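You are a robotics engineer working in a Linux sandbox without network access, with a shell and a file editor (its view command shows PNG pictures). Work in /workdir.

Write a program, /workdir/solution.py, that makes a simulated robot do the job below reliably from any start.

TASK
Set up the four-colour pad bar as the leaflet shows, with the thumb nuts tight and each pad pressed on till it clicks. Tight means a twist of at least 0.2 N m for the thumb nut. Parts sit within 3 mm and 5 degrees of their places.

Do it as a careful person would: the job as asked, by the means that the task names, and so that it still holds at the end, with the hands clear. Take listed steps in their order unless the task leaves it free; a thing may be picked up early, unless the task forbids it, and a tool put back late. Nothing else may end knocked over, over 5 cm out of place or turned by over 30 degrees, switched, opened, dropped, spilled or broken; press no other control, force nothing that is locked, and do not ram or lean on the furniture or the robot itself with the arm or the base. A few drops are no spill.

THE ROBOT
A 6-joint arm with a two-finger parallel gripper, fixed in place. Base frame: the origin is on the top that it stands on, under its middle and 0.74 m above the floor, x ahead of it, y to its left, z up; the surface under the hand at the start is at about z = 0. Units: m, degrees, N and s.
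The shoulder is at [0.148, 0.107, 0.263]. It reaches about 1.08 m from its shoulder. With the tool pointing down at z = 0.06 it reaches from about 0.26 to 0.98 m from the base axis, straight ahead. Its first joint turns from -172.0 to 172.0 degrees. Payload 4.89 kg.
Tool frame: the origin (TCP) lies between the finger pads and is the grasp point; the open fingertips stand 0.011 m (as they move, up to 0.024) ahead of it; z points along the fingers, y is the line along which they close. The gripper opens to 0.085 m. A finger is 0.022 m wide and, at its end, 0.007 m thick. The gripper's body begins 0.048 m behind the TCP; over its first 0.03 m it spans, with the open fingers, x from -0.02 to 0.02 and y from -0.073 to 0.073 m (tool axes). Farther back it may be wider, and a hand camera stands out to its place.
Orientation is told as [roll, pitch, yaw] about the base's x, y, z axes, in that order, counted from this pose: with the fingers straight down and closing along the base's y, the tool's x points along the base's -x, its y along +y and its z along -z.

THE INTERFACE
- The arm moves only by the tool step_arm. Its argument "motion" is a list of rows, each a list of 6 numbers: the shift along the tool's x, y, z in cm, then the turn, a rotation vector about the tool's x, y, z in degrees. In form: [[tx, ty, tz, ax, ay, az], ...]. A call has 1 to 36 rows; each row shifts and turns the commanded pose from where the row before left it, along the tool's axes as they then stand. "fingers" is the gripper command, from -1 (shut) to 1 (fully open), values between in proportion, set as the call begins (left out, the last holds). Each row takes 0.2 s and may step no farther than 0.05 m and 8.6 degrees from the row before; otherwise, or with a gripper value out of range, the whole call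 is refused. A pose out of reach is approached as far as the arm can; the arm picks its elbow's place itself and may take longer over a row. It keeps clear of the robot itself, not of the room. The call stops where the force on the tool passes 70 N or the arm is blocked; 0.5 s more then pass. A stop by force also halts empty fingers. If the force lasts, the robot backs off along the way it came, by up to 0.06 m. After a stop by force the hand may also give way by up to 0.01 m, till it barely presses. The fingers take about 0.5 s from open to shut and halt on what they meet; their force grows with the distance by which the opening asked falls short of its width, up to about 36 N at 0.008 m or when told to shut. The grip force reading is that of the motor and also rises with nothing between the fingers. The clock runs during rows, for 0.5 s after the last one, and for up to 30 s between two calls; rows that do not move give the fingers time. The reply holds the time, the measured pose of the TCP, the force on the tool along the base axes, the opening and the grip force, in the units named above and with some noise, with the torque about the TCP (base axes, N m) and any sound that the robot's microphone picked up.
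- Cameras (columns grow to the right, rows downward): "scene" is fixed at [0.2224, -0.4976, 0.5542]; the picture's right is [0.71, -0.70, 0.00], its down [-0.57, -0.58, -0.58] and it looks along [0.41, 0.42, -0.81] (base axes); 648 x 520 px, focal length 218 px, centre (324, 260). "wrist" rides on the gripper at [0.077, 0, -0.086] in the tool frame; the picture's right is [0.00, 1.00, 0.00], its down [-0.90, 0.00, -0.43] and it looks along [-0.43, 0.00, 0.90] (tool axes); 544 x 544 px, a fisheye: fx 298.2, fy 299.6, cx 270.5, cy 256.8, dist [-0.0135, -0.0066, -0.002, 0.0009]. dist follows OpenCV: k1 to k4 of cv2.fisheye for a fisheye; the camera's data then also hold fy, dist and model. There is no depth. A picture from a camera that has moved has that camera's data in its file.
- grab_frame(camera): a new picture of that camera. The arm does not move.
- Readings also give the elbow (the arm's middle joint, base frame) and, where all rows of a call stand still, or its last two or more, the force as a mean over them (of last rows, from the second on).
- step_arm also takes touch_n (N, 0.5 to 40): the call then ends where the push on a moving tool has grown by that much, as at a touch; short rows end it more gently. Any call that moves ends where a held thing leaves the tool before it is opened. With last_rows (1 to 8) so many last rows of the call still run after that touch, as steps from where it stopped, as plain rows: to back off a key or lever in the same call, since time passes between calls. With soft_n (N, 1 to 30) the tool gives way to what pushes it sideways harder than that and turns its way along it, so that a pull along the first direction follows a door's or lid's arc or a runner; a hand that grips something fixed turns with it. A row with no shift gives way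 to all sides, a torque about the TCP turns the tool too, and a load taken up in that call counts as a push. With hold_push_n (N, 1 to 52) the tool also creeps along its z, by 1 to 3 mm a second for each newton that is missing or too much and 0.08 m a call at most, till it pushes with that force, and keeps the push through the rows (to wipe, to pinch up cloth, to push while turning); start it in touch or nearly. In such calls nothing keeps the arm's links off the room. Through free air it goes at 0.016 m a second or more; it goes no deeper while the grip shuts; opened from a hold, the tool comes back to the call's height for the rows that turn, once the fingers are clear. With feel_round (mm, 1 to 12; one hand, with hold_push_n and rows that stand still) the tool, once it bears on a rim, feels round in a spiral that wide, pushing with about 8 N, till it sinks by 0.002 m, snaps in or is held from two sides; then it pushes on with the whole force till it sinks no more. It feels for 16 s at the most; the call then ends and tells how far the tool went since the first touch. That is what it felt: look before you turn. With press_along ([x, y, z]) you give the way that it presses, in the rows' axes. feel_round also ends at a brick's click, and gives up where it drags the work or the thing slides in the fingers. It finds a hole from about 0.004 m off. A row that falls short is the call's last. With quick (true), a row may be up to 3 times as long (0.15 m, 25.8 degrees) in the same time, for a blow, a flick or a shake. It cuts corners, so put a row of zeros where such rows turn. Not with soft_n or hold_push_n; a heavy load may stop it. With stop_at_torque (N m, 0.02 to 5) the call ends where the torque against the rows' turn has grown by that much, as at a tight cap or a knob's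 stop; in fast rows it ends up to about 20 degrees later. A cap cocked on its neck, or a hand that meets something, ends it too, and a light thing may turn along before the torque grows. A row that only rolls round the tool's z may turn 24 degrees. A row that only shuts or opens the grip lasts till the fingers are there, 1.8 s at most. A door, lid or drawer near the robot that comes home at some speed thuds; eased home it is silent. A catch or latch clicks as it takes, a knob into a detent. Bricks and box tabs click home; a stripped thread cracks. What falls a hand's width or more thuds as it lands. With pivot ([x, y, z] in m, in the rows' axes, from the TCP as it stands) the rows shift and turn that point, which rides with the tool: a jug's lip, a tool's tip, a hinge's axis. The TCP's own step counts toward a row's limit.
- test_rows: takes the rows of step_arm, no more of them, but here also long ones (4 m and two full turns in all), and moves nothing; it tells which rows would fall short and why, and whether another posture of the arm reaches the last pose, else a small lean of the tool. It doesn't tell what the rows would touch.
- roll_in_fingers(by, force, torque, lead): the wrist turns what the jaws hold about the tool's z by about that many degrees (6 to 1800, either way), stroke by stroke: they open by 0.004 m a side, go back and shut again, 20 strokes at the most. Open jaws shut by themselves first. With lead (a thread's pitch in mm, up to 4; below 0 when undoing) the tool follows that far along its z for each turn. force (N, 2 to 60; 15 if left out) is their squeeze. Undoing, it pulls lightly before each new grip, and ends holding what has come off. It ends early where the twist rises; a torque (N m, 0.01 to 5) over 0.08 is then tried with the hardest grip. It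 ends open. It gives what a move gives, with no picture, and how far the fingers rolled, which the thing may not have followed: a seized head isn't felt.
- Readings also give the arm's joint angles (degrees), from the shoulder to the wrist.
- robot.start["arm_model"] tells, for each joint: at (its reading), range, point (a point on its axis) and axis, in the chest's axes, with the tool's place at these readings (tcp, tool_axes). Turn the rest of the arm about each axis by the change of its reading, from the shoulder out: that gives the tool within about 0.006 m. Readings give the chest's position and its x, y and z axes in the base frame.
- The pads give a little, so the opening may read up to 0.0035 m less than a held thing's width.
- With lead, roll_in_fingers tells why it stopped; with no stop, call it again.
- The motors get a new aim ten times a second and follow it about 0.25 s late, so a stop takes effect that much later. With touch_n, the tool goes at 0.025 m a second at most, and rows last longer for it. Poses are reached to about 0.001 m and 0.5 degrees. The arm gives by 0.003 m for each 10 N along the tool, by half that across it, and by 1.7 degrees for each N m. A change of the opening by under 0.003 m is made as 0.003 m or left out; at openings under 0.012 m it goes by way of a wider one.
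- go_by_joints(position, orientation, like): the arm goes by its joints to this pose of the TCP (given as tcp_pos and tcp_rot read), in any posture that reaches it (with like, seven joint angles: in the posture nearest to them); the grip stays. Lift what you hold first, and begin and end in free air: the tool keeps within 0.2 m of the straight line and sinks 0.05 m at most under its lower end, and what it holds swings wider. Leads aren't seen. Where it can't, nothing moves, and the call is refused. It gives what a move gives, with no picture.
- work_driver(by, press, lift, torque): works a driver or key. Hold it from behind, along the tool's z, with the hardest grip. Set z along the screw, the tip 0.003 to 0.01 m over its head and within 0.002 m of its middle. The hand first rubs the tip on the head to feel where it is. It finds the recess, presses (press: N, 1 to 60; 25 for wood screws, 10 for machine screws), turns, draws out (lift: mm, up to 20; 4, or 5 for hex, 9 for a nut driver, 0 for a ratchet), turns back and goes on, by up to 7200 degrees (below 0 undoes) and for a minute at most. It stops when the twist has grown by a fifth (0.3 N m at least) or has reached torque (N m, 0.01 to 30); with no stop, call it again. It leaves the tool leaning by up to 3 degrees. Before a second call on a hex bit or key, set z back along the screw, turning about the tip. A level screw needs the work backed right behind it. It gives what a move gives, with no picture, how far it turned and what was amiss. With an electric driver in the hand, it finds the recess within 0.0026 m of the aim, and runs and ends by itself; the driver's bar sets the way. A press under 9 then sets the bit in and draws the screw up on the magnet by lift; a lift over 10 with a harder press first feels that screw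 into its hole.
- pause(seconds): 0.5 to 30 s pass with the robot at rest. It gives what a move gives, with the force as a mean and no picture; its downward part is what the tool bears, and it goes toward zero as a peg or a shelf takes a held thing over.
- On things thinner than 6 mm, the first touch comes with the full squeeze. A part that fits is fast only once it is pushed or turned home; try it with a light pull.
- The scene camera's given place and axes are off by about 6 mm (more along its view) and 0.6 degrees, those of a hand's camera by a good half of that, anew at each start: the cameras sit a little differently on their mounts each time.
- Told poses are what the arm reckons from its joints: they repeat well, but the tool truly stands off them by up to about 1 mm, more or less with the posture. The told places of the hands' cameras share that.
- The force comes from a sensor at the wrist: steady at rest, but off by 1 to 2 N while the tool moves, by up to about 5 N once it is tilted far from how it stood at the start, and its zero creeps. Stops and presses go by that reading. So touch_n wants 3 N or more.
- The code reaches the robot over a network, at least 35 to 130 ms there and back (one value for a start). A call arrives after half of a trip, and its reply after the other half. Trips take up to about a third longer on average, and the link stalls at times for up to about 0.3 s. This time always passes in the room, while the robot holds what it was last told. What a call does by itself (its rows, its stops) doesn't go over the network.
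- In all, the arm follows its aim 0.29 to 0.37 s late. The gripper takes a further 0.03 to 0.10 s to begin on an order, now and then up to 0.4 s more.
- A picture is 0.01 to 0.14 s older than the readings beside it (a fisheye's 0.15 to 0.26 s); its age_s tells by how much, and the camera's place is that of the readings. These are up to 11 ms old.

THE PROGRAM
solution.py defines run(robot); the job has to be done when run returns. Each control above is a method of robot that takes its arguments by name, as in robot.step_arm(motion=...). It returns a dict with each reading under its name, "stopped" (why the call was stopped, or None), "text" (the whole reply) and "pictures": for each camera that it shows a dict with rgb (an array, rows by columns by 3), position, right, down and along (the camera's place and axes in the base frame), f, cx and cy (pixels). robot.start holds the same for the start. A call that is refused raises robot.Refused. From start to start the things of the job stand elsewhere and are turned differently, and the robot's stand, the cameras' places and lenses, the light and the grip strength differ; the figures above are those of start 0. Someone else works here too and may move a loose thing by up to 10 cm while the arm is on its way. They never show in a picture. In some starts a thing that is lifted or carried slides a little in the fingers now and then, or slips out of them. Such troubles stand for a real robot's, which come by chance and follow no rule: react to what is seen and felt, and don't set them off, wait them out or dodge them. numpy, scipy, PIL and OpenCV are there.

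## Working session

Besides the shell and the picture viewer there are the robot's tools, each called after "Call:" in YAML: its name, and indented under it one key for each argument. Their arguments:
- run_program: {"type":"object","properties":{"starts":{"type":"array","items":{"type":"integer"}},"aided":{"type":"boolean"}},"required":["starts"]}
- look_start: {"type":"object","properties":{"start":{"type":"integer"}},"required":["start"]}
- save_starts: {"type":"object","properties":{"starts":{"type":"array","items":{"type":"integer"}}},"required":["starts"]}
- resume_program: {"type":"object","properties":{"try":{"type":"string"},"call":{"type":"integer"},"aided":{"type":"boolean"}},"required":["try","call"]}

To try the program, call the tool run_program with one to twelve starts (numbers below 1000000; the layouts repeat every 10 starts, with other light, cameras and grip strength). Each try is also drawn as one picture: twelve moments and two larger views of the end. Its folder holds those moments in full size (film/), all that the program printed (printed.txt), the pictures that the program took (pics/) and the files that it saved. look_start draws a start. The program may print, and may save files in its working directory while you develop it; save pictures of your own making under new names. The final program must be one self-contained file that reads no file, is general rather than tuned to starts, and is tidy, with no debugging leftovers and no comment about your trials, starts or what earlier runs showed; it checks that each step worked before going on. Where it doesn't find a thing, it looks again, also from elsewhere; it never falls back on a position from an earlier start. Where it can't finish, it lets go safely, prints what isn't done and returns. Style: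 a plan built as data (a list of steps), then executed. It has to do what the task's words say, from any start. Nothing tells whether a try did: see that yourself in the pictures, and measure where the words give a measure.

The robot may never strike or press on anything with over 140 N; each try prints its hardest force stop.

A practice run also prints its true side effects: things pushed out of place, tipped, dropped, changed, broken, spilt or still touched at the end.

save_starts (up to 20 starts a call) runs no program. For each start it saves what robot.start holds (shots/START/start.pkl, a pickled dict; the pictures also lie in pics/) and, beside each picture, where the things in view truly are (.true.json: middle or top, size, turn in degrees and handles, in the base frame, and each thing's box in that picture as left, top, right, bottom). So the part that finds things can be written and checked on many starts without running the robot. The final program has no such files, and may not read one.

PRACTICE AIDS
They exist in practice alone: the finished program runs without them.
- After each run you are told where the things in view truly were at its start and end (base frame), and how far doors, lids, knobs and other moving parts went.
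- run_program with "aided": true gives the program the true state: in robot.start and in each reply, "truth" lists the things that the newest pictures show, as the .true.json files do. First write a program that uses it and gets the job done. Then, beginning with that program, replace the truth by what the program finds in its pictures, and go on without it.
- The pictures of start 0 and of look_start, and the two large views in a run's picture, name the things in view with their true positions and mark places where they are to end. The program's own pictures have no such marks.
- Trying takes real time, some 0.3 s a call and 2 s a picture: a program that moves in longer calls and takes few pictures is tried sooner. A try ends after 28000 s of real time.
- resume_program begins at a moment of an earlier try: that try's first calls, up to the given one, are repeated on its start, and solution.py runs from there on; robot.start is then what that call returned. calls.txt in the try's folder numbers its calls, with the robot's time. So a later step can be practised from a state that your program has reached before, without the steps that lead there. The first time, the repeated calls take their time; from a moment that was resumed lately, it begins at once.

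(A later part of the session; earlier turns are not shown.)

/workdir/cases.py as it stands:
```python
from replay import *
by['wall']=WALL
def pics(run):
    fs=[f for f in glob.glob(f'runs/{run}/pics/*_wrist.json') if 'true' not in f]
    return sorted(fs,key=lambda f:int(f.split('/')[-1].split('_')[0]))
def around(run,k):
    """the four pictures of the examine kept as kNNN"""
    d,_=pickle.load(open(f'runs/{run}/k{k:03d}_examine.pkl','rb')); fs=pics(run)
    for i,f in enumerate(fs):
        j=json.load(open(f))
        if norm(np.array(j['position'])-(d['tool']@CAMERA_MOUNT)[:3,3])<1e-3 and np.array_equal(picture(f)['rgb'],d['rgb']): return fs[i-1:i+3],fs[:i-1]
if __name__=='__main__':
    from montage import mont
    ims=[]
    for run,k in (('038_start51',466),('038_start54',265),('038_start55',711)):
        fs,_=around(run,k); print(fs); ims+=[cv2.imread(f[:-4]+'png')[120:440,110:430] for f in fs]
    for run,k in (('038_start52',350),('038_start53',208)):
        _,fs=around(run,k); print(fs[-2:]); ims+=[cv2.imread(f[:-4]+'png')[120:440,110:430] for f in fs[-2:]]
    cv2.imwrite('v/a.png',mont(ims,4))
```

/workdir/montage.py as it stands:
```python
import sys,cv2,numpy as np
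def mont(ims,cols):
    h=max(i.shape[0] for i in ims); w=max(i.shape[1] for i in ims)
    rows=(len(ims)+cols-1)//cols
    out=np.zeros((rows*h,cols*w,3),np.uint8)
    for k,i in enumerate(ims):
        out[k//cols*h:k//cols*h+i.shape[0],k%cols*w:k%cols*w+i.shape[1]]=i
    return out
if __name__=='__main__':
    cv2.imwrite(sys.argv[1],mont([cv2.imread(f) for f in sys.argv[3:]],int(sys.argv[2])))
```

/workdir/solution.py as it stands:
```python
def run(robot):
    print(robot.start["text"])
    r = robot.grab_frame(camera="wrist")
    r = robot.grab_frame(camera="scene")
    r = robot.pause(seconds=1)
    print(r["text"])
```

Call:
resume_program:
  try: "041_start112"
  call: 289

```text
start 112: the program ran to its end; ended at 598 s after 3 calls; force stops 1, the hardest at 70 N; side effects: pb nut2 is still touched; picture: runs/042_start112/film.png
truly, at the start (base frame, m): spacer block middle [0.284, -0.164, 0.004], turned -82.0 degrees; pad holder middle [0.76, -0.19, 0.009], turned 179.0 degrees; spacer block middle [0.462, -0.255, 0.01], turned -52.0 degrees; pad holder middle [0.861, -0.008, 0.009], turned -179.0 degrees; spacer block middle [0.272, -0.028, 0.006], turned 3.0 degrees; pad holder middle [0.654, -0.169, 0.009], turned 39.0 degrees; spacer block middle [0.331, -0.28, 0.008], turned 21.0 degrees; pad holder middle [0.996, -0.113, 0.009], turned -82.0 degrees; thumb nut middle [0.398, 0.111, 0.007], turned -20.0 degrees; silicone pad middle [0.841, -0.133, 0.02], turned 132.0 degrees; thumb nut middle [0.319, 0.069, 0.007], turned -92.0 degrees; silicone pad middle [0.459, -0.157, 0.022], turned 166.0 degrees; thumb nut middle [0.393, 0.031, 0.007], turned -155.0 degrees; silicone pad middle [0.354, -0.034, 0.026], turned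 157.0 degrees; silicone pad middle [0.619, -0.286, 0.024], turned 44.0 degrees; leaflet middle [0.666, 0.242, 0.133], turned -9.0 degrees
truly, at the end (base frame, m): spacer block middle [0.477, -0.045, 0.028], turned 0.0 degrees; pad holder middle [0.477, -0.045, 0.041], turned 0.0 degrees; spacer block middle [0.559, -0.045, 0.034], turned 0.0 degrees; pad holder middle [0.559, -0.045, 0.053], turned 0.0 degrees; spacer block middle [0.641, -0.045, 0.03], turned 0.0 degrees; pad holder middle [0.641, -0.045, 0.045], turned 0.0 degrees; spacer block middle [0.723, -0.045, 0.032], turned 0.0 degrees; pad holder middle [0.723, -0.045, 0.049], turned 0.0 degrees; thumb nut middle [0.398, 0.111, 0.007], turned -20.0 degrees; silicone pad middle [0.841, -0.133, 0.02], turned 132.0 degrees; thumb nut middle [0.319, 0.069, 0.007], turned -92.0 degrees; silicone pad middle [0.459, -0.157, 0.022], turned 166.0 degrees; thumb nut middle [0.477, -0.077, 0.048], turned 114.0 degrees; silicone pad middle [0.354, -0.034, 0.026], turned 157.0 degrees; thumb nut middle [0.972, -0.281, 0.007], turned 105.0 degrees; silicone pad middle [0.619, -0.286, 0.024], turned 44.0 degrees
t: 596.2
tcp_pos: [0.4772, -0.0776, 0.0708]
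tcp_rot: [0.4, 0.0, -72.7]
wrist_force: [-0.2, 0.6, -0.6]
torque: [-0.11, -0.08, 0.05]
finger_gap: 0.0257
grasp_force: 16.6
joint angles: [-29.1, 18.3, 0.0, 136.4, 155.0, 89.7, 43.6]
elbow: [0.1801, -0.059, 0.667]
chest position: [-0.0001, -0.0002, 0.2629]
chest axes: [[1.0, 0.0, 0.0], [0.0, 1.0, 0.0], [0.0, 0.0, 1.0]]
stops so far: 1, the hardest at 70 N
stopped: the force on the tool passed its limit at 70 N (the readings are from after the stop); the commanded pose is now the measured one
fingers rolled: 368.0
strokes: 4
t: 597.9
tcp_pos: [0.4772, -0.0776, 0.0707]
tcp_rot: [0.4, 0.0, -72.7]
wrist_force: [-0.4, 0.8, -0.5]
mean force: [-0.45, 0.61, -0.56]
torque: [-0.14, -0.04, 0.03]
finger_gap: 0.0257
grasp_force: 2.3
joint angles: [-29.1, 18.3, 0.0, 136.4, 155.0, 89.8, 43.6]
elbow: [0.1801, -0.059, 0.667]
chest position: [-0.0001, -0.0002, 0.2629]
chest axes: [[1.0, 0.0, 0.0], [0.0, 1.0, 0.0], [0.0, 0.0, 1.0]]
stops so far: 1, the hardest at 70 N
```

```bash
cd /workdir && cp sol_040.py solution.py && ls runs/042_start112/pics && python - <<'E'
import cv2,glob,numpy as np
f=sorted(glob.glob('runs/042_start112/pics/*.png'))
w=cv2.imread([x for x in f if 'wrist' in x][-1]); s=cv2.imread([x for x in f if 'scene' in x][-1])
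s=cv2.resize(s[130:400,200:480],None,fx=2,fy=2,interpolation=cv2.INTER_CUBIC)
o=np.zeros((544,544+s.shape[1],3),np.uint8); o[:,:544]=w; o[:s.shape[0],544:]=s
cv2.imwrite('v/a.png',o)
E
grep -n "NUT_TORQUE\|LEAST_TORQUE\|^OFFSETS\|^SWINGS\|PAD_CATCH\|THREAD_START" solution.py; sed -n 1455,1516p solution.py; sed -n 1660,1676p solution.py
```

```text
331_wrist.json
331_wrist.png
332_scene.json
332_scene.png
1671:NUT_TORQUE, LEAST_TORQUE, THREAD_START, PAD_CATCH = 0.3, 0.23, 0.0073, 0.0015
1672:OFFSETS = [0.0005 * k ** 0.5 * toward(137.5 * k) for k in (0, *range(21))]  # an even spiral
1674:SWINGS = (0, 0.8, -0.8, 1.6, -1.6, 0, 2.4, -2.4)
1775:            stop = arm.roll(by=900, lead=THREAD_MM, torque=NUT_TORQUE)
1778:                if "torque asked for" in stop or twist and float(twist[1]) >= LEAST_TORQUE:
1833:    *(Step(NUT, c, None, shift(STUD_X, 0, holder_top(c)), STUD_OVER_HOLDER, THREAD_START, Fitter.tighten)
1835:    *(Step(PADS[c], c, HOLDER, shift(PEG_X, 0, HOLDER_HEIGHT), PEG_HEIGHT, PAD_CATCH, Fitter.press_home)

    def pick(self, part, grip):
        """Takes a part, measures how it sits in the fingers and lifts it a little."""
        arm, bench, shape = self.arm, self.bench, part.shape
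        self.width, self.footings = grip.width, inv(part.pose) @ [grip.frame, shift(*part.middle[:2])]
        tool = self.approach(part, grip)
        height = part.corners[:, 2].max() + 0.008
        arm.go(raised(tool, height))
        if arm.feel_down(height, 5) > 0.002:
            self.spoilt.append(tool)
            bench.doubt(part)
            raise Setback(f"the fingers met something on the way to the {shape.name}")
        arm.fingers(grip.width - SQUEEZE)
        view = bench.view()
        seen, support = bench.refit(view, part)
        if not self.holds(shape) or part.stands and support < 0.45:
            arm.fingers(grip.opening)
            bench.doubt(part)
            raise Setback(f"the fingers did not shut on the {shape.name} as they should")
        bench.loose.remove(part)
        self.load = Thing(shape, inv(view.tool) @ (seen if part.stands else part).pose)
        self.sighted = self.sight(view, self.load.pose)
        arm.go(raised(arm.pose, 0.02))

    def holds(self, shape):
        return -(0.009 if shape.kind == "pad" else 0.0045) < self.arm.gap - self.width < 0.002

    def sight(self, view, guess, sideways=0.0):
        """The pose in the tool's frame, near a guess, that fits a picture of the held part best, and how well.

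        A part slides downward and turns about the line on which the fingers close; seldom does it go sideways.
        """
        shape = self.load.shape
        freedom = (sideways, 0.0003, 0.005, 0, 0.5 if shape is NUT else 5, 0)
        seen, support = fit([view], Thing(shape, view.tool @ guess), (5, 3, 2, 2), freedom=freedom, axes=view.tool)
        return inv(view.tool) @ seen.pose, support

    def check_load(self):
        """Measures how far the held part has slid in the fingers and takes that into account; tells whether it has."""
        load, (before, support_before) = self.load, self.sighted
        if not self.holds(load.shape):
            raise Setback(f"the {load.shape.name} has slipped out")
        view = self.bench.view()
        pose, support = self.sight(view, before)
        if support < 0.85 * support_before:
            slides = product((0, 0.004, 0.008, 0.013, 0.018), (0, -7, 7))
            fits = [self.sight(view, nudge(before, (0, 0, z, 0, pitch, 0))) for z, pitch in slides]
            pose, support = best_fit([(pose, support + 0.05), *fits])
            pose, support = best_fit([(pose, support + 0.1), self.sight(view, pose, 0.005)])
        slid = differ(pose, before, 0.001, 1.0) and support > 0.6 * support_before
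        if slid:
            load.pose, self.sighted = pose @ inv(before) @ load.pose, (pose, support_before)
        return slid

    def release(self):
        """Opens the fingers a little; gives the part as it was left."""
        part = Thing(self.load.shape, self.arm.pose @ self.load.pose)
        self.load = None
        self.arm.fingers(self.width + 0.012)
        return part

    def free_spots(self, shun):
            if not any(map(self.bring_in, parts)) and not self.make_room(parts[0]):
                bench.doubt(parts[0])
                break
        raise Setback(f"there is no way to grip the {shape.name}")


# ---------------------------------------------------------------- putting parts on the bar

# seat: the part's pose on its carrier, which is the station unless a shape is named.
# entry and rest: the heights over its seat at which it meets its stud or peg and at which it lies when let go.
Step = namedtuple("Step", "shape colour carrier seat entry rest fasten")
NUT_TORQUE, LEAST_TORQUE, THREAD_START, PAD_CATCH = 0.3, 0.23, 0.0073, 0.0015
OFFSETS = [0.0005 * k ** 0.5 * toward(137.5 * k) for k in (0, *range(21))]  # an even spiral
ON_STUD = (0.0001, 0.0003, 0.005, 0, 0, 1)  # how free a fitted part's pose is
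SWINGS = (0, 0.8, -0.8, 1.6, -1.6, 0, 2.4, -2.4)
```

View /workdir/v/a.png

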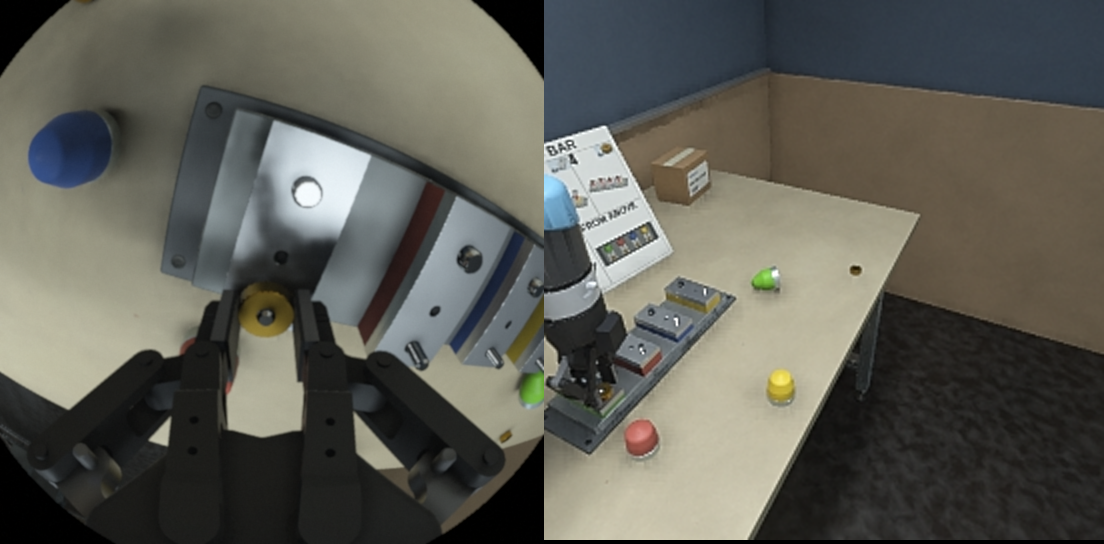

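```bash
cd /workdir && cmp solution.py sol_040.py && echo "final file in place"
```

```text
final file in place
```

Call:
run_program:
  starts: [124,125,126,127,128,129,130,131,132,133,134,135]

```text
start 124: the program ran to its end; ended at 1376 s after 508 calls; force stops 0; side effects: none; picture: runs/043_start124/film.png
truly, at the start (base frame, m): spacer block middle [0.555, 0.02, 0.004], turned -33.0 degrees; pad holder middle [0.673, -0.341, 0.009], turned 100.0 degrees; spacer block middle [0.22, -0.303, 0.01], turned 44.0 degrees; pad holder middle [0.844, -0.334, 0.009], turned 74.0 degrees; spacer block middle [0.384, -0.107, 0.006], turned 3.0 degrees; pad holder middle [1.061, -0.198, 0.009], turned -32.0 degrees; spacer block middle [0.474, -0.253, 0.008], turned -159.0 degrees; pad holder middle [0.833, -0.024, 0.009], turned 112.0 degrees; thumb nut middle [0.387, -0.212, 0.007], turned 156.0 degrees; silicone pad middle [0.835, -0.225, 0.02], turned -153.0 degrees; thumb nut middle [0.453, 0.049, 0.007], turned -34.0 degrees; silicone pad middle [0.945, -0.288, 0.022], turned -157.0 degrees; thumb nut middle [0.564, -0.268, 0.007], turned -79.0 degrees; silicone pad middle [0.269, -0.129, 0.026], turned 1.0 degrees; thumb nut middle [0.431, -0.001, 0.007], turned -81.0 degrees; silicone pad middle [0.627, -0.211, 0.024], turned -93.0 degrees
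truly, at the end (base frame, m): spacer block middle [0.477, -0.095, 0.028], turned 0.0 degrees; pad holder middle [0.477, -0.094, 0.041], turned 0.0 degrees; spacer block middle [0.559, -0.094, 0.034], turned 0.0 degrees; pad holder middle [0.641, -0.094, 0.045], turned 0.0 degrees; spacer block middle [0.641, -0.094, 0.03], turned 0.0 degrees; pad holder middle [0.723, -0.094, 0.049], turned 0.0 degrees; spacer block middle [0.723, -0.095, 0.032], turned 0.0 degrees; pad holder middle [0.56, -0.095, 0.053], turned 0.0 degrees; thumb nut middle [0.641, -0.127, 0.052], turned 100.0 degrees; silicone pad middle [0.477, -0.071, 0.07], turned 178.0 degrees; thumb nut middle [0.559, -0.127, 0.06], turned -126.0 degrees; silicone pad middle [0.56, -0.071, 0.076], turned 137.0 degrees; thumb nut middle [0.477, -0.127, 0.048], turned -157.0 degrees; silicone pad middle [0.641, -0.071, 0.072], turned -48.0 degrees; thumb nut middle [0.723, -0.127, 0.056], turned -137.0 degrees; silicone pad middle [0.723, -0.071, 0.074], turned -139.0 degrees
The pad bar is set up: every nut is tight and every pad has clicked.

start 125: the program ran to its end; ended at 1414 s after 526 calls; force stops 0; side effects: none; picture: runs/043_start125/film.png
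truly, at the start (base frame, m): spacer block middle [0.089, 0.347, 0.004], turned 114.0 degrees; pad holder middle [0.222, 0.652, 0.009], turned -95.0 degrees; spacer block middle [0.329, 0.453, 0.01], turned -146.0 degrees; pad holder middle [0.164, 0.945, 0.009], turned 143.0 degrees; spacer block middle [0.072, 0.251, 0.006], turned 58.0 degrees; pad holder middle [0.041, 0.841, 0.009], turned -127.0 degrees; spacer block middle [0.239, 0.28, 0.008], turned -9.0 degrees; pad holder middle [0.286, 0.875, 0.009], turned 106.0 degrees; thumb nut middle [0.009, 0.478, 0.007], turned 120.0 degrees; silicone pad middle [0.201, 0.556, 0.02], turned -81.0 degrees; thumb nut middle [0.016, 0.644, 0.007], turned 144.0 degrees; silicone pad middle [0.182, 0.763, 0.022], turned -98.0 degrees; thumb nut middle [0.243, 0.719, 0.007], turned 133.0 degrees; silicone pad middle [0.201, 0.422, 0.026], turned 14.0 degrees; thumb nut middle [0.296, 0.557, 0.007], turned -44.0 degrees; silicone pad middle [0.336, 0.726, 0.024], turned 173.0 degrees
truly, at the end (base frame, m): spacer block middle [0.095, 0.477, 0.028], turned 90.0 degrees; pad holder middle [0.095, 0.477, 0.041], turned 90.0 degrees; spacer block middle [0.095, 0.559, 0.034], turned 90.0 degrees; pad holder middle [0.095, 0.723, 0.049], turned 90.0 degrees; spacer block middle [0.095, 0.641, 0.03], turned 90.0 degrees; pad holder middle [0.094, 0.559, 0.053], turned 90.0 degrees; spacer block middle [0.095, 0.723, 0.032], turned 90.0 degrees; pad holder middle [0.095, 0.641, 0.045], turned 90.0 degrees; thumb nut middle [0.127, 0.723, 0.056], turned 81.0 degrees; silicone pad middle [0.071, 0.477, 0.07], turned 22.0 degrees; thumb nut middle [0.127, 0.641, 0.052], turned 119.0 degrees; silicone pad middle [0.071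, 0.559, 0.076], turned -113.0 degrees; thumb nut middle [0.127, 0.477, 0.048], turned 44.0 degrees; silicone pad middle [0.072, 0.641, 0.072], turned -39.0 degrees; thumb nut middle [0.127, 0.559, 0.06], turned -125.0 degrees; silicone pad middle [0.071, 0.723, 0.074], turned 109.0 degrees
The pad bar is set up: every nut is tight and every pad has clicked.

start 126: the program ran to its end; ended at 1408 s after 531 calls; force stops 0; side effects: none; picture: runs/043_start126/film.png
truly, at the start (base frame, m): spacer block middle [0.267, -0.266, 0.004], turned -156.0 degrees; pad holder middle [0.642, -0.302, 0.009], turned -1.0 degrees; spacer block middle [0.449, -0.232, 0.01], turned -121.0 degrees; pad holder middle [0.991, -0.212, 0.009], turned -93.0 degrees; spacer block middle [0.355, 0.091, 0.006], turned 19.0 degrees; pad holder middle [0.844, -0.229, 0.009], turned -89.0 degrees; spacer block middle [0.309, -0.138, 0.008], turned -25.0 degrees; pad holder middle [0.935, -0.001, 0.009], turned -77.0 degrees; thumb nut middle [0.546, -0.176, 0.007], turned -125.0 degrees; silicone pad middle [0.563, -0.262, 0.02], turned 18.0 degrees; thumb nut middle [0.483, -0.326, 0.007], turned -27.0 degrees; silicone pad middle [0.735, -0.326, 0.022], turned 79.0 degrees; thumb nut middle [0.364, -0.25, 0.007], turned 173.0 degrees; silicone pad middle [0.398, -0.326, 0.026], turned -4.0 degrees; thumb nut middle [0.661, -0.208, 0.007], turned 174.0 degrees; silicone pad middle [0.746, -0.194, 0.024], turned -82.0 degrees
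truly, at the end (base frame, m): spacer block middle [0.478, -0.094, 0.028], turned 0.0 degrees; pad holder middle [0.641, -0.094, 0.045], turned 0.0 degrees; spacer block middle [0.56, -0.095, 0.034], turned 0.0 degrees; pad holder middle [0.724, -0.094, 0.049], turned 0.0 degrees; spacer block middle [0.641, -0.094, 0.03], turned 0.0 degrees; pad holder middle [0.477, -0.094, 0.041], turned 0.0 degrees; spacer block middle [0.723, -0.094, 0.032], turned 0.0 degrees; pad holder middle [0.559, -0.094, 0.053], turned 0.0 degrees; thumb nut middle [0.723, -0.127, 0.056], turned 42.0 degrees; silicone pad middle [0.477, -0.07, 0.07], turned -90.0 degrees; thumb nut middle [0.559, -0.127, 0.06], turned -93.0 degrees; silicone pad middle [0.559, -0.071, 0.076], turned 21.0 degrees; thumb nut middle [0.641, -0.127, 0.052], turned 74.0 degrees; silicone pad middle [0.641, -0.07, 0.072], turned -38.0 degrees; thumb nut middle [0.477, -0.127, 0.048], turned 95.0 degrees; silicone pad middle [0.724, -0.071, 0.074], turned -121.0 degrees
The pad bar is set up: every nut is tight and every pad has clicked.

start 127: the program ran to its end; ended at 1497 s after 642 calls; force stops 0; side effects: none; picture: runs/043_start127/film.png
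truly, at the start (base frame, m): spacer block middle [0.358, 0.051, 0.004], turned 40.0 degrees; pad holder middle [0.893, -0.282, 0.009], turned -6.0 degrees; spacer block middle [0.391, -0.282, 0.01], turned -140.0 degrees; pad holder middle [1.004, -0.273, 0.009], turned -154.0 degrees; spacer block middle [0.267, -0.038, 0.006], turned -176.0 degrees; pad holder middle [0.793, -0.234, 0.009], turned -79.0 degrees; spacer block middle [0.251, -0.306, 0.008], turned 99.0 degrees; pad holder middle [0.937, -0.037, 0.009], turned 58.0 degrees; thumb nut middle [0.661, -0.195, 0.007], turned -1.0 degrees; silicone pad middle [0.57, 0.002, 0.02], turned 34.0 degrees; thumb nut middle [0.401, -0.074, 0.007], turned 66.0 degrees; silicone pad middle [0.516, -0.276, 0.022], turned 22.0 degrees; thumb nut middle [0.353, -0.177, 0.007], turned 137.0 degrees; silicone pad middle [0.47, -0.187, 0.026], turned 29.0 degrees; thumb nut middle [0.676, -0.243, 0.007], turned -27.0 degrees; silicone pad middle [0.809, -0.013, 0.024], turned -69.0 degrees
truly, at the end (base frame, m): spacer block middle [0.477, -0.095, 0.028], turned 0.0 degrees; pad holder middle [0.559, -0.094, 0.053], turned 0.0 degrees; spacer block middle [0.559, -0.094, 0.034], turned 0.0 degrees; pad holder middle [0.723, -0.094, 0.049], turned 0.0 degrees; spacer block middle [0.641, -0.095, 0.03], turned 0.0 degrees; pad holder middle [0.477, -0.094, 0.041], turned 0.0 degrees; spacer block middle [0.723, -0.094, 0.032], turned 0.0 degrees; pad holder middle [0.641, -0.095, 0.045], turned 0.0 degrees; thumb nut middle [0.477, -0.127, 0.048], turned -78.0 degrees; silicone pad middle [0.477, -0.07, 0.07], turned -172.0 degrees; thumb nut middle [0.723, -0.127, 0.056], turned -46.0 degrees; silicone pad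 middle [0.559, -0.071, 0.076], turned -31.0 degrees; thumb nut middle [0.641, -0.127, 0.052], turned 69.0 degrees; silicone pad middle [0.641, -0.071, 0.072], turned 3.0 degrees; thumb nut middle [0.559, -0.127, 0.06], turned -100.0 degrees; silicone pad middle [0.723, -0.071, 0.074], turned -164.0 degrees
The pad bar is set up: every nut is tight and every pad has clicked.

start 128: the program ran to its end; ended at 1387 s after 514 calls; force stops 0; side effects: none; picture: runs/043_start128/film.png
truly, at the start (base frame, m): spacer block middle [0.608, -0.651, 0.004], turned -47.0 degrees; pad holder middle [0.253, -0.133, 0.009], turned 124.0 degrees; spacer block middle [0.642, -0.429, 0.01], turned 59.0 degrees; pad holder middle [0.489, -0.288, 0.009], turned -133.0 degrees; spacer block middle [0.477, -0.502, 0.006], turned -146.0 degrees; pad holder middle [0.132, -0.433, 0.009], turned -149.0 degrees; spacer block middle [0.666, -0.743, 0.008], turned -38.0 degrees; pad holder middle [0.391, -0.202, 0.009], turned -28.0 degrees; thumb nut middle [0.252, -0.517, 0.007], turned -136.0 degrees; silicone pad middle [0.327, -0.314, 0.02], turned 142.0 degrees; thumb nut middle [0.465, -0.35, 0.007], turned -84.0 degrees; silicone pad middle [0.292, -0.617, 0.022], turned 154.0 degrees; thumb nut middle [0.169, -0.313, 0.007], turned -50.0 degrees; silicone pad middle [0.526, -0.427, 0.026], turned -170.0 degrees; thumb nut middle [0.35, -0.701, 0.007], turned -61.0 degrees; silicone pad middle [0.424, -0.392, 0.024], turned -132.0 degrees
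truly, at the end (base frame, m): spacer block middle [0.437, -0.585, 0.028], turned 135.0 degrees; pad holder middle [0.263, -0.412, 0.049], turned 135.0 degrees; spacer block middle [0.379, -0.528, 0.034], turned 135.0 degrees; pad holder middle [0.437, -0.586, 0.041], turned 135.0 degrees; spacer block middle [0.32, -0.469, 0.03], turned 135.0 degrees; pad holder middle [0.379, -0.527, 0.053], turned 135.0 degrees; spacer block middle [0.263, -0.412, 0.032], turned 135.0 degrees; pad holder middle [0.321, -0.47, 0.045], turned 135.0 degrees; thumb nut middle [0.286, -0.389, 0.056], turned 23.0 degrees; silicone pad middle [0.421, -0.602, 0.07], turned -48.0 degrees; thumb nut middle [0.344, -0.447, 0.052], turned -137.0 degrees; silicone pad middle [0.362, -0.544, 0.076], turned 99.0 degrees; thumb nut middle [0.402, -0.505, 0.06], turned -125.0 degrees; silicone pad middle [0.305, -0.487, 0.072], turned 105.0 degrees; thumb nut middle [0.46, -0.563, 0.048], turned -136.0 degrees; silicone pad middle [0.247, -0.428, 0.074], turned 154.0 degrees
The pad bar is set up: every nut is tight and every pad has clicked.

start 129: the program ran to its end; ended at 1404 s after 522 calls; force stops 0; side effects: none; picture: runs/043_start129/film.png
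truly, at the start (base frame, m): spacer block middle [0.323, -0.118, 0.004], turned -14.0 degrees; pad holder middle [0.801, -0.672, 0.009], turned 28.0 degrees; spacer block middle [0.225, -0.365, 0.01], turned -58.0 degrees; pad holder middle [0.658, -0.689, 0.009], turned 124.0 degrees; spacer block middle [0.408, -0.038, 0.006], turned 92.0 degrees; pad holder middle [0.761, -0.517, 0.009], turned -170.0 degrees; spacer block middle [0.181, -0.262, 0.008], turned 139.0 degrees; pad holder middle [0.613, -0.578, 0.009], turned 115.0 degrees; thumb nut middle [0.524, -0.608, 0.007], turned 141.0 degrees; silicone pad middle [0.556, -0.678, 0.02], turned -59.0 degrees; thumb nut middle [0.362, -0.327, 0.007], turned -59.0 degrees; silicone pad middle [0.642, -0.372, 0.022], turned 107.0 degrees; thumb nut middle [0.41, -0.576, 0.007], turned -156.0 degrees; silicone pad middle [0.353, -0.423, 0.026], turned 150.0 degrees; thumb nut middle [0.328, -0.554, 0.007], turned -139.0 degrees; silicone pad middle [0.467, -0.523, 0.024], turned -102.0 degrees
truly, at the end (base frame, m): spacer block middle [0.412, -0.263, 0.028], turned -45.0 degrees; pad holder middle [0.586, -0.437, 0.049], turned -45.0 degrees; spacer block middle [0.47, -0.321, 0.034], turned -45.0 degrees; pad holder middle [0.528, -0.379, 0.045], turned -45.0 degrees; spacer block middle [0.528, -0.379, 0.03], turned -45.0 degrees; pad holder middle [0.412, -0.263, 0.041], turned -45.0 degrees; spacer block middle [0.586, -0.437, 0.032], turned -45.0 degrees; pad holder middle [0.471, -0.321, 0.053], turned -45.0 degrees; thumb nut middle [0.447, -0.344, 0.06], turned 54.0 degrees; silicone pad middle [0.429, -0.246, 0.07], turned 137.0 degrees; thumb nut middle [0.563, -0.46, 0.056], turned -72.0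 degrees; silicone pad middle [0.487, -0.304, 0.076], turned 97.0 degrees; thumb nut middle [0.389, -0.286, 0.048], turned 118.0 degrees; silicone pad middle [0.545, -0.362, 0.072], turned 86.0 degrees; thumb nut middle [0.505, -0.402, 0.052], turned 133.0 degrees; silicone pad middle [0.602, -0.421, 0.074], turned -171.0 degrees
The pad bar is set up: every nut is tight and every pad has clicked.

start 130: the program ran to its end; ended at 1397 s after 530 calls; force stops 0; side effects: none; picture: runs/043_start130/film.png
truly, at the start (base frame, m): spacer block middle [0.359, -0.168, 0.004], turned -139.0 degrees; pad holder middle [0.586, -0.753, 0.009], turned -54.0 degrees; spacer block middle [0.19, -0.323, 0.01], turned -162.0 degrees; pad holder middle [0.698, -0.443, 0.009], turned -148.0 degrees; spacer block middle [0.212, -0.19, 0.006], turned -68.0 degrees; pad holder middle [0.725, -0.794, 0.009], turned 158.0 degrees; spacer block middle [0.292, -0.256, 0.008], turned 138.0 degrees; pad holder middle [0.698, -0.642, 0.009], turned 94.0 degrees; thumb nut middle [0.363, -0.535, 0.007], turned -11.0 degrees; silicone pad middle [0.472, -0.325, 0.02], turned 4.0 degrees; thumb nut middle [0.522, -0.386, 0.007], turned 141.0 degrees; silicone pad middle [0.311, -0.625, 0.022], turned -145.0 degrees; thumb nut middle [0.418, -0.607, 0.007], turned 137.0 degrees; silicone pad middle [0.247, -0.544, 0.026], turned -43.0 degrees; thumb nut middle [0.436, -0.551, 0.007], turned 36.0 degrees; silicone pad middle [0.571, -0.578, 0.024], turned 42.0 degrees
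truly, at the end (base frame, m): spacer block middle [0.342, -0.333, 0.028], turned -45.0 degrees; pad holder middle [0.458, -0.45, 0.045], turned -45.0 degrees; spacer block middle [0.4, -0.392, 0.034], turned -45.0 degrees; pad holder middle [0.341, -0.333, 0.041], turned -45.0 degrees; spacer block middle [0.457, -0.449, 0.03], turned -45.0 degrees; pad holder middle [0.515, -0.508, 0.049], turned -45.0 degrees; spacer block middle [0.515, -0.508, 0.032], turned -45.0 degrees; pad holder middle [0.4, -0.391, 0.053], turned -45.0 degrees; thumb nut middle [0.318, -0.356, 0.048], turned -86.0 degrees; silicone pad middle [0.357, -0.317, 0.07], turned -90.0 degrees; thumb nut middle [0.434, -0.472, 0.052], turned 85.0 degrees; silicone pad middle [0.416, -0.375, 0.076], turned 135.0 degrees; thumb nut middle [0.376, -0.414, 0.06], turned 49.0 degrees; silicone pad middle [0.474, -0.433, 0.072], turned -88.0 degrees; thumb nut middle [0.492, -0.53, 0.056], turned -4.0 degrees; silicone pad middle [0.532, -0.491, 0.074], turned -48.0 degrees
The pad bar is set up: every nut is tight and every pad has clicked.

start 131: the program ran to its end; ended at 1558 s after 640 calls; force stops 0; side effects: none; picture: runs/043_start131/film.png
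truly, at the start (base frame, m): spacer block middle [0.364, -0.13, 0.004], turned 71.0 degrees; pad holder middle [0.897, -0.19, 0.009], turned 60.0 degrees; spacer block middle [0.421, -0.283, 0.01], turned -50.0 degrees; pad holder middle [1.028, -0.227, 0.009], turned 0.0 degrees; spacer block middle [0.229, -0.023, 0.006], turned -25.0 degrees; pad holder middle [0.618, -0.192, 0.009], turned 87.0 degrees; spacer block middle [0.229, -0.25, 0.008], turned -4.0 degrees; pad holder middle [0.94, -0.019, 0.009], turned 144.0 degrees; thumb nut middle [0.55, -0.296, 0.007], turned -87.0 degrees; silicone pad middle [0.736, -0.296, 0.02], turned -75.0 degrees; thumb nut middle [0.748, -0.198, 0.007], turned 59.0 degrees; silicone pad middle [0.807, -0.051, 0.022], turned -104.0 degrees; thumb nut middle [0.64, -0.349, 0.007], turned -86.0 degrees; silicone pad middle [0.617, -0.274, 0.026], turned -44.0 degrees; thumb nut middle [0.63, -0.02, 0.007], turned 16.0 degrees; silicone pad middle [0.418, 0.003, 0.024], turned -151.0 degrees
truly, at the end (base frame, m): spacer block middle [0.476, -0.094, 0.028], turned 1.0 degrees; pad holder middle [0.559, -0.095, 0.053], turned 1.0 degrees; spacer block middle [0.559, -0.094, 0.034], turned 0.0 degrees; pad holder middle [0.723, -0.095, 0.049], turned 0.0 degrees; spacer block middle [0.641, -0.095, 0.03], turned 0.0 degrees; pad holder middle [0.641, -0.095, 0.045], turned 0.0 degrees; spacer block middle [0.723, -0.095, 0.032], turned 0.0 degrees; pad holder middle [0.477, -0.094, 0.041], turned 0.0 degrees; thumb nut middle [0.559, -0.127, 0.06], turned -147.0 degrees; silicone pad middle [0.477, -0.071, 0.07], turned -153.0 degrees; thumb nut middle [0.477, -0.127, 0.048], turned -29.0 degrees; silicone pad middle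 [0.559, -0.071, 0.076], turned 166.0 degrees; thumb nut middle [0.641, -0.127, 0.052], turned -152.0 degrees; silicone pad middle [0.641, -0.071, 0.072], turned -102.0 degrees; thumb nut middle [0.723, -0.127, 0.056], turned -13.0 degrees; silicone pad middle [0.723, -0.071, 0.074], turned 160.0 degrees
The pad bar is set up: every nut is tight and every pad has clicked.

start 132: the program ran to its end; ended at 1651 s after 675 calls; force stops 0; side effects: none; picture: runs/043_start132/film.png
truly, at the start (base frame, m): spacer block middle [0.284, -0.164, 0.004], turned -82.0 degrees; pad holder middle [0.76, -0.189, 0.009], turned 179.0 degrees; spacer block middle [0.462, -0.255, 0.01], turned -52.0 degrees; pad holder middle [0.861, -0.008, 0.009], turned -179.0 degrees; spacer block middle [0.272, -0.028, 0.006], turned 3.0 degrees; pad holder middle [0.654, -0.168, 0.009], turned 39.0 degrees; spacer block middle [0.331, -0.28, 0.008], turned 21.0 degrees; pad holder middle [0.996, -0.112, 0.009], turned -82.0 degrees; thumb nut middle [0.398, 0.112, 0.007], turned -20.0 degrees; silicone pad middle [0.841, -0.132, 0.02], turned 132.0 degrees; thumb nut middle [0.319, 0.069, 0.007], turned -91.0 degrees; silicone pad middle [0.459, -0.157, 0.022], turned 166.0 degrees; thumb nut middle [0.393, 0.031, 0.007], turned -155.0 degrees; silicone pad middle [0.354, -0.034, 0.026], turned 157.0 degrees; thumb nut middle [0.973, -0.28, 0.007], turned 105.0 degrees; silicone pad middle [0.619, -0.285, 0.024], turned 44.0 degrees
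truly, at the end (base frame, m): spacer block middle [0.477, -0.044, 0.028], turned 0.0 degrees; pad holder middle [0.477, -0.044, 0.041], turned 0.0 degrees; spacer block middle [0.559, -0.044, 0.034], turned 0.0 degrees; pad holder middle [0.559, -0.044, 0.053], turned 0.0 degrees; spacer block middle [0.642, -0.044, 0.03], turned 0.0 degrees; pad holder middle [0.641, -0.044, 0.045], turned 0.0 degrees; spacer block middle [0.723, -0.044, 0.032], turned 0.0 degrees; pad holder middle [0.723, -0.044, 0.049], turned 0.0 degrees; thumb nut middle [0.559, -0.077, 0.06], turned -138.0 degrees; silicone pad middle [0.477, -0.02, 0.07], turned -175.0 degrees; thumb nut middle [0.641, -0.077, 0.052], turned 143.0 degrees; silicone pad middle [0.559, -0.021, 0.076], turned 115.0 degrees; thumb nut middle [0.477, -0.077, 0.048], turned 102.0 degrees; silicone pad middle [0.641, -0.021, 0.072], turned 93.0 degrees; thumb nut middle [0.723, -0.077, 0.056], turned -112.0 degrees; silicone pad middle [0.723, -0.021, 0.074], turned -7.0 degrees
The pad bar is set up: every nut is tight and every pad has clicked.

start 133: the program ran to its end; ended at 1444 s after 907 calls; force stops 0; side effects: none; picture: runs/043_start133/film.png
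truly, at the start (base frame, m): spacer block middle [0.259, -0.196, 0.004], turned 14.0 degrees; pad holder middle [0.455, -0.703, 0.009], turned -151.0 degrees; spacer block middle [-0.04, -0.258, 0.01], turned -50.0 degrees; pad holder middle [0.632, -0.781, 0.009], turned 119.0 degrees; spacer block middle [0.136, -0.421, 0.006], turned -79.0 degrees; pad holder middle [0.593, -0.61, 0.009], turned 21.0 degrees; spacer block middle [0.132, -0.566, 0.008], turned -151.0 degrees; pad holder middle [0.367, -0.597, 0.009], turned 6.0 degrees; thumb nut middle [0.196, -0.271, 0.007], turned -72.0 degrees; silicone pad middle [0.206, -0.511, 0.02], turned -76.0 degrees; thumb nut middle [0.276, -0.666, 0.007], turned -6.0 degrees; silicone pad middle [0.384, -0.739, 0.022], turned 150.0 degrees; thumb nut middle [0.307, -0.709, 0.007], turned -4.0 degrees; silicone pad middle [0.387, -0.339, 0.026], turned -167.0 degrees; thumb nut middle [0.006, -0.388, 0.007], turned 117.0 degrees; silicone pad middle [0.409, -0.824, 0.024], turned 26.0 degrees
truly, at the end (base frame, m): spacer block middle [0.271, -0.333, 0.028], turned -45.0 degrees; pad holder middle [0.271, -0.333, 0.041], turned -45.0 degrees; spacer block middle [0.328, -0.392, 0.034], turned -45.0 degrees; pad holder middle [0.444, -0.508, 0.049], turned -45.0 degrees; spacer block middle [0.386, -0.449, 0.03], turned -45.0 degrees; pad holder middle [0.386, -0.45, 0.045], turned -45.0 degrees; spacer block middle [0.445, -0.508, 0.032], turned -45.0 degrees; pad holder middle [0.329, -0.392, 0.053], turned -45.0 degrees; thumb nut middle [0.363, -0.472, 0.052], turned -173.0 degrees; silicone pad middle [0.287, -0.317, 0.07], turned 59.0 degrees; thumb nut middle [0.247, -0.356, 0.048], turned -94.0 degrees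; silicone pad middle [0.345, -0.375, 0.076], turned 90.0 degrees; thumb nut middle [0.305, -0.414, 0.06], turned -92.0 degrees; silicone pad middle [0.403, -0.433, 0.072], turned -147.0 degrees; thumb nut middle [0.421, -0.53, 0.056], turned 29.0 degrees; silicone pad middle [0.461, -0.491, 0.074], turned -34.0 degrees
The pad bar is set up: every nut is tight and every pad has clicked.

start 134: the program ran to its end; ended at 1741 s after 665 calls; force stops 0; side effects: none; picture: runs/043_start134/film.png
truly, at the start (base frame, m): spacer block middle [0.555, 0.021, 0.004], turned -33.0 degrees; pad holder middle [0.673, -0.341, 0.009], turned 100.0 degrees; spacer block middle [0.22, -0.303, 0.01], turned 44.0 degrees; pad holder middle [0.844, -0.334, 0.009], turned 74.0 degrees; spacer block middle [0.384, -0.107, 0.006], turned 3.0 degrees; pad holder middle [1.061, -0.197, 0.009], turned -32.0 degrees; spacer block middle [0.474, -0.253, 0.008], turned -159.0 degrees; pad holder middle [0.833, -0.023, 0.009], turned 112.0 degrees; thumb nut middle [0.388, -0.212, 0.007], turned 156.0 degrees; silicone pad middle [0.836, -0.225, 0.02], turned -153.0 degrees; thumb nut middle [0.453, 0.049, 0.007], turned -34.0 degrees; silicone pad middle [0.945, -0.287, 0.022], turned -157.0 degrees; thumb nut middle [0.564, -0.268, 0.007], turned -79.0 degrees; silicone pad middle [0.269, -0.129, 0.026], turned 1.0 degrees; thumb nut middle [0.431, -0.001, 0.007], turned -81.0 degrees; silicone pad middle [0.627, -0.211, 0.024], turned -92.0 degrees
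truly, at the end (base frame, m): spacer block middle [0.477, -0.094, 0.028], turned 0.0 degrees; pad holder middle [0.477, -0.094, 0.041], turned 1.0 degrees; spacer block middle [0.559, -0.094, 0.034], turned 0.0 degrees; pad holder middle [0.641, -0.094, 0.045], turned 0.0 degrees; spacer block middle [0.641, -0.094, 0.03], turned 0.0 degrees; pad holder middle [0.723, -0.094, 0.049], turned 0.0 degrees; spacer block middle [0.723, -0.094, 0.032], turned 0.0 degrees; pad holder middle [0.559, -0.094, 0.053], turned 0.0 degrees; thumb nut middle [0.559, -0.127, 0.06], turned 86.0 degrees; silicone pad middle [0.476, -0.07, 0.07], turned -177.0 degrees; thumb nut middle [0.723, -0.127, 0.056], turned -93.0 degrees; silicone pad middle [0.559, -0.071, 0.076], turned 116.0 degrees; thumb nut middle [0.477, -0.127, 0.048], turned -144.0 degrees; silicone pad middle [0.641, -0.071, 0.072], turned -26.0 degrees; thumb nut middle [0.641, -0.127, 0.052], turned -141.0 degrees; silicone pad middle [0.723, -0.07, 0.074], turned -147.0 degrees
The pad bar is set up: every nut is tight and every pad has clicked.

start 135: the program ran to its end; ended at 1535 s after 648 calls; force stops 0; side effects: none; picture: runs/043_start135/film.png
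truly, at the start (base frame, m): spacer block middle [0.089, 0.347, 0.004], turned 114.0 degrees; pad holder middle [0.222, 0.652, 0.009], turned -95.0 degrees; spacer block middle [0.329, 0.453, 0.01], turned -146.0 degrees; pad holder middle [0.164, 0.945, 0.009], turned 143.0 degrees; spacer block middle [0.072, 0.251, 0.006], turned 58.0 degrees; pad holder middle [0.041, 0.841, 0.009], turned -127.0 degrees; spacer block middle [0.239, 0.28, 0.008], turned -9.0 degrees; pad holder middle [0.286, 0.875, 0.009], turned 106.0 degrees; thumb nut middle [0.009, 0.478, 0.007], turned 120.0 degrees; silicone pad middle [0.201, 0.556, 0.02], turned -81.0 degrees; thumb nut middle [0.016, 0.644, 0.007], turned 144.0 degrees; silicone pad middle [0.182, 0.763, 0.022], turned -98.0 degrees; thumb nut middle [0.243, 0.719, 0.007], turned 133.0 degrees; silicone pad middle [0.201, 0.422, 0.026], turned 14.0 degrees; thumb nut middle [0.296, 0.558, 0.007], turned -44.0 degrees; silicone pad middle [0.336, 0.726, 0.024], turned 173.0 degrees
truly, at the end (base frame, m): spacer block middle [0.095, 0.477, 0.028], turned 90.0 degrees; pad holder middle [0.095, 0.478, 0.041], turned 90.0 degrees; spacer block middle [0.095, 0.559, 0.034], turned 90.0 degrees; pad holder middle [0.095, 0.723, 0.049], turned 90.0 degrees; spacer block middle [0.095, 0.642, 0.03], turned 90.0 degrees; pad holder middle [0.095, 0.56, 0.053], turned 90.0 degrees; spacer block middle [0.095, 0.724, 0.032], turned 90.0 degrees; pad holder middle [0.095, 0.641, 0.045], turned 90.0 degrees; thumb nut middle [0.127, 0.641, 0.052], turned 87.0 degrees; silicone pad middle [0.072, 0.477, 0.07], turned 19.0 degrees; thumb nut middle [0.127, 0.559, 0.06], turned 115.0 degrees; silicone pad middle [0.071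, 0.56, 0.076], turned -111.0 degrees; thumb nut middle [0.127, 0.477, 0.048], turned 43.0 degrees; silicone pad middle [0.072, 0.642, 0.072], turned -36.0 degrees; thumb nut middle [0.127, 0.723, 0.056], turned 161.0 degrees; silicone pad middle [0.072, 0.723, 0.074], turned 117.0 degrees
The pad bar is set up: every nut is tight and every pad has clicked.
```

```bash
cd /workdir && export OMP_NUM_THREADS=1 OPENBLAS_NUM_THREADS=1 && cat w39.py && python w39.py 043 && cmp solution.py sol_040.py && echo same
```

```text
from cases import *
import sys
from montage import mont
ims=[]
for run in sorted(glob.glob(f'runs/{sys.argv[1]}_start*')):
    run=run.split('/')[1]; fs=pics(run); z=[]
    for f in fs:
        j=json.load(open(f)); P=np.eye(4); P[:3,:3]=np.array([j['right'],j['down'],j['along']]).T; P[:3,3]=j['position']; z.append((P@inv(CAMERA_MOUNT))[:3,3])
    z=np.array(z); hits=[i for i in range(21,len(z)-1) if abs(z[i,2]-.25)<.003 and abs(z[i+1,2]-.25)<.003 and abs(z[i-1,2]-.25)>.003]
    print(run,len(fs),[(fs[i].split('/')[-1][:-11],z[i-3:i,2].round(3).tolist()) for i in hits])
    for i in hits:
        for f in fs[i-3:i+1]:
            im=cv2.resize(cv2.imread(f[:-4]+'png'),(240,240)); cv2.putText(im,run[-3:]+' '+f.split('/')[-1][:-11],(5,18),0,.6,(0,0,255),2); ims.append(im)
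if ims: cv2.imwrite('v/a.png',mont(ims,8))
cv2.imwrite('v/b.png',mont([cv2.resize(cv2.imread(sorted(glob.glob(r+'/film/*.png'))[-1]),(400,320)) for r in sorted(glob.glob(f'runs/{sys.argv[1]}_start*'))],4))
043_start124 118 []
043_start125 124 []
043_start126 130 []
043_start127 160 []
043_start128 126 []
043_start129 125 [('092', [0.067, 0.024, 0.203])]
043_start130 127 [('474', [0.154, 0.102, 0.203])]
043_start131 162 []
043_start132 158 [('436', [0.077, 0.03, 0.203]), ('517', [0.076, 0.027, 0.203])]
043_start133 120 []
043_start134 163 [('189', [0.077, 0.024, 0.203]), ('314', [0.077, 0.024, 0.203]), ('414', [0.074, 0.027, 0.203])]
043_start135 159 [('384', [0.075, 0.027, 0.203])]
same
```

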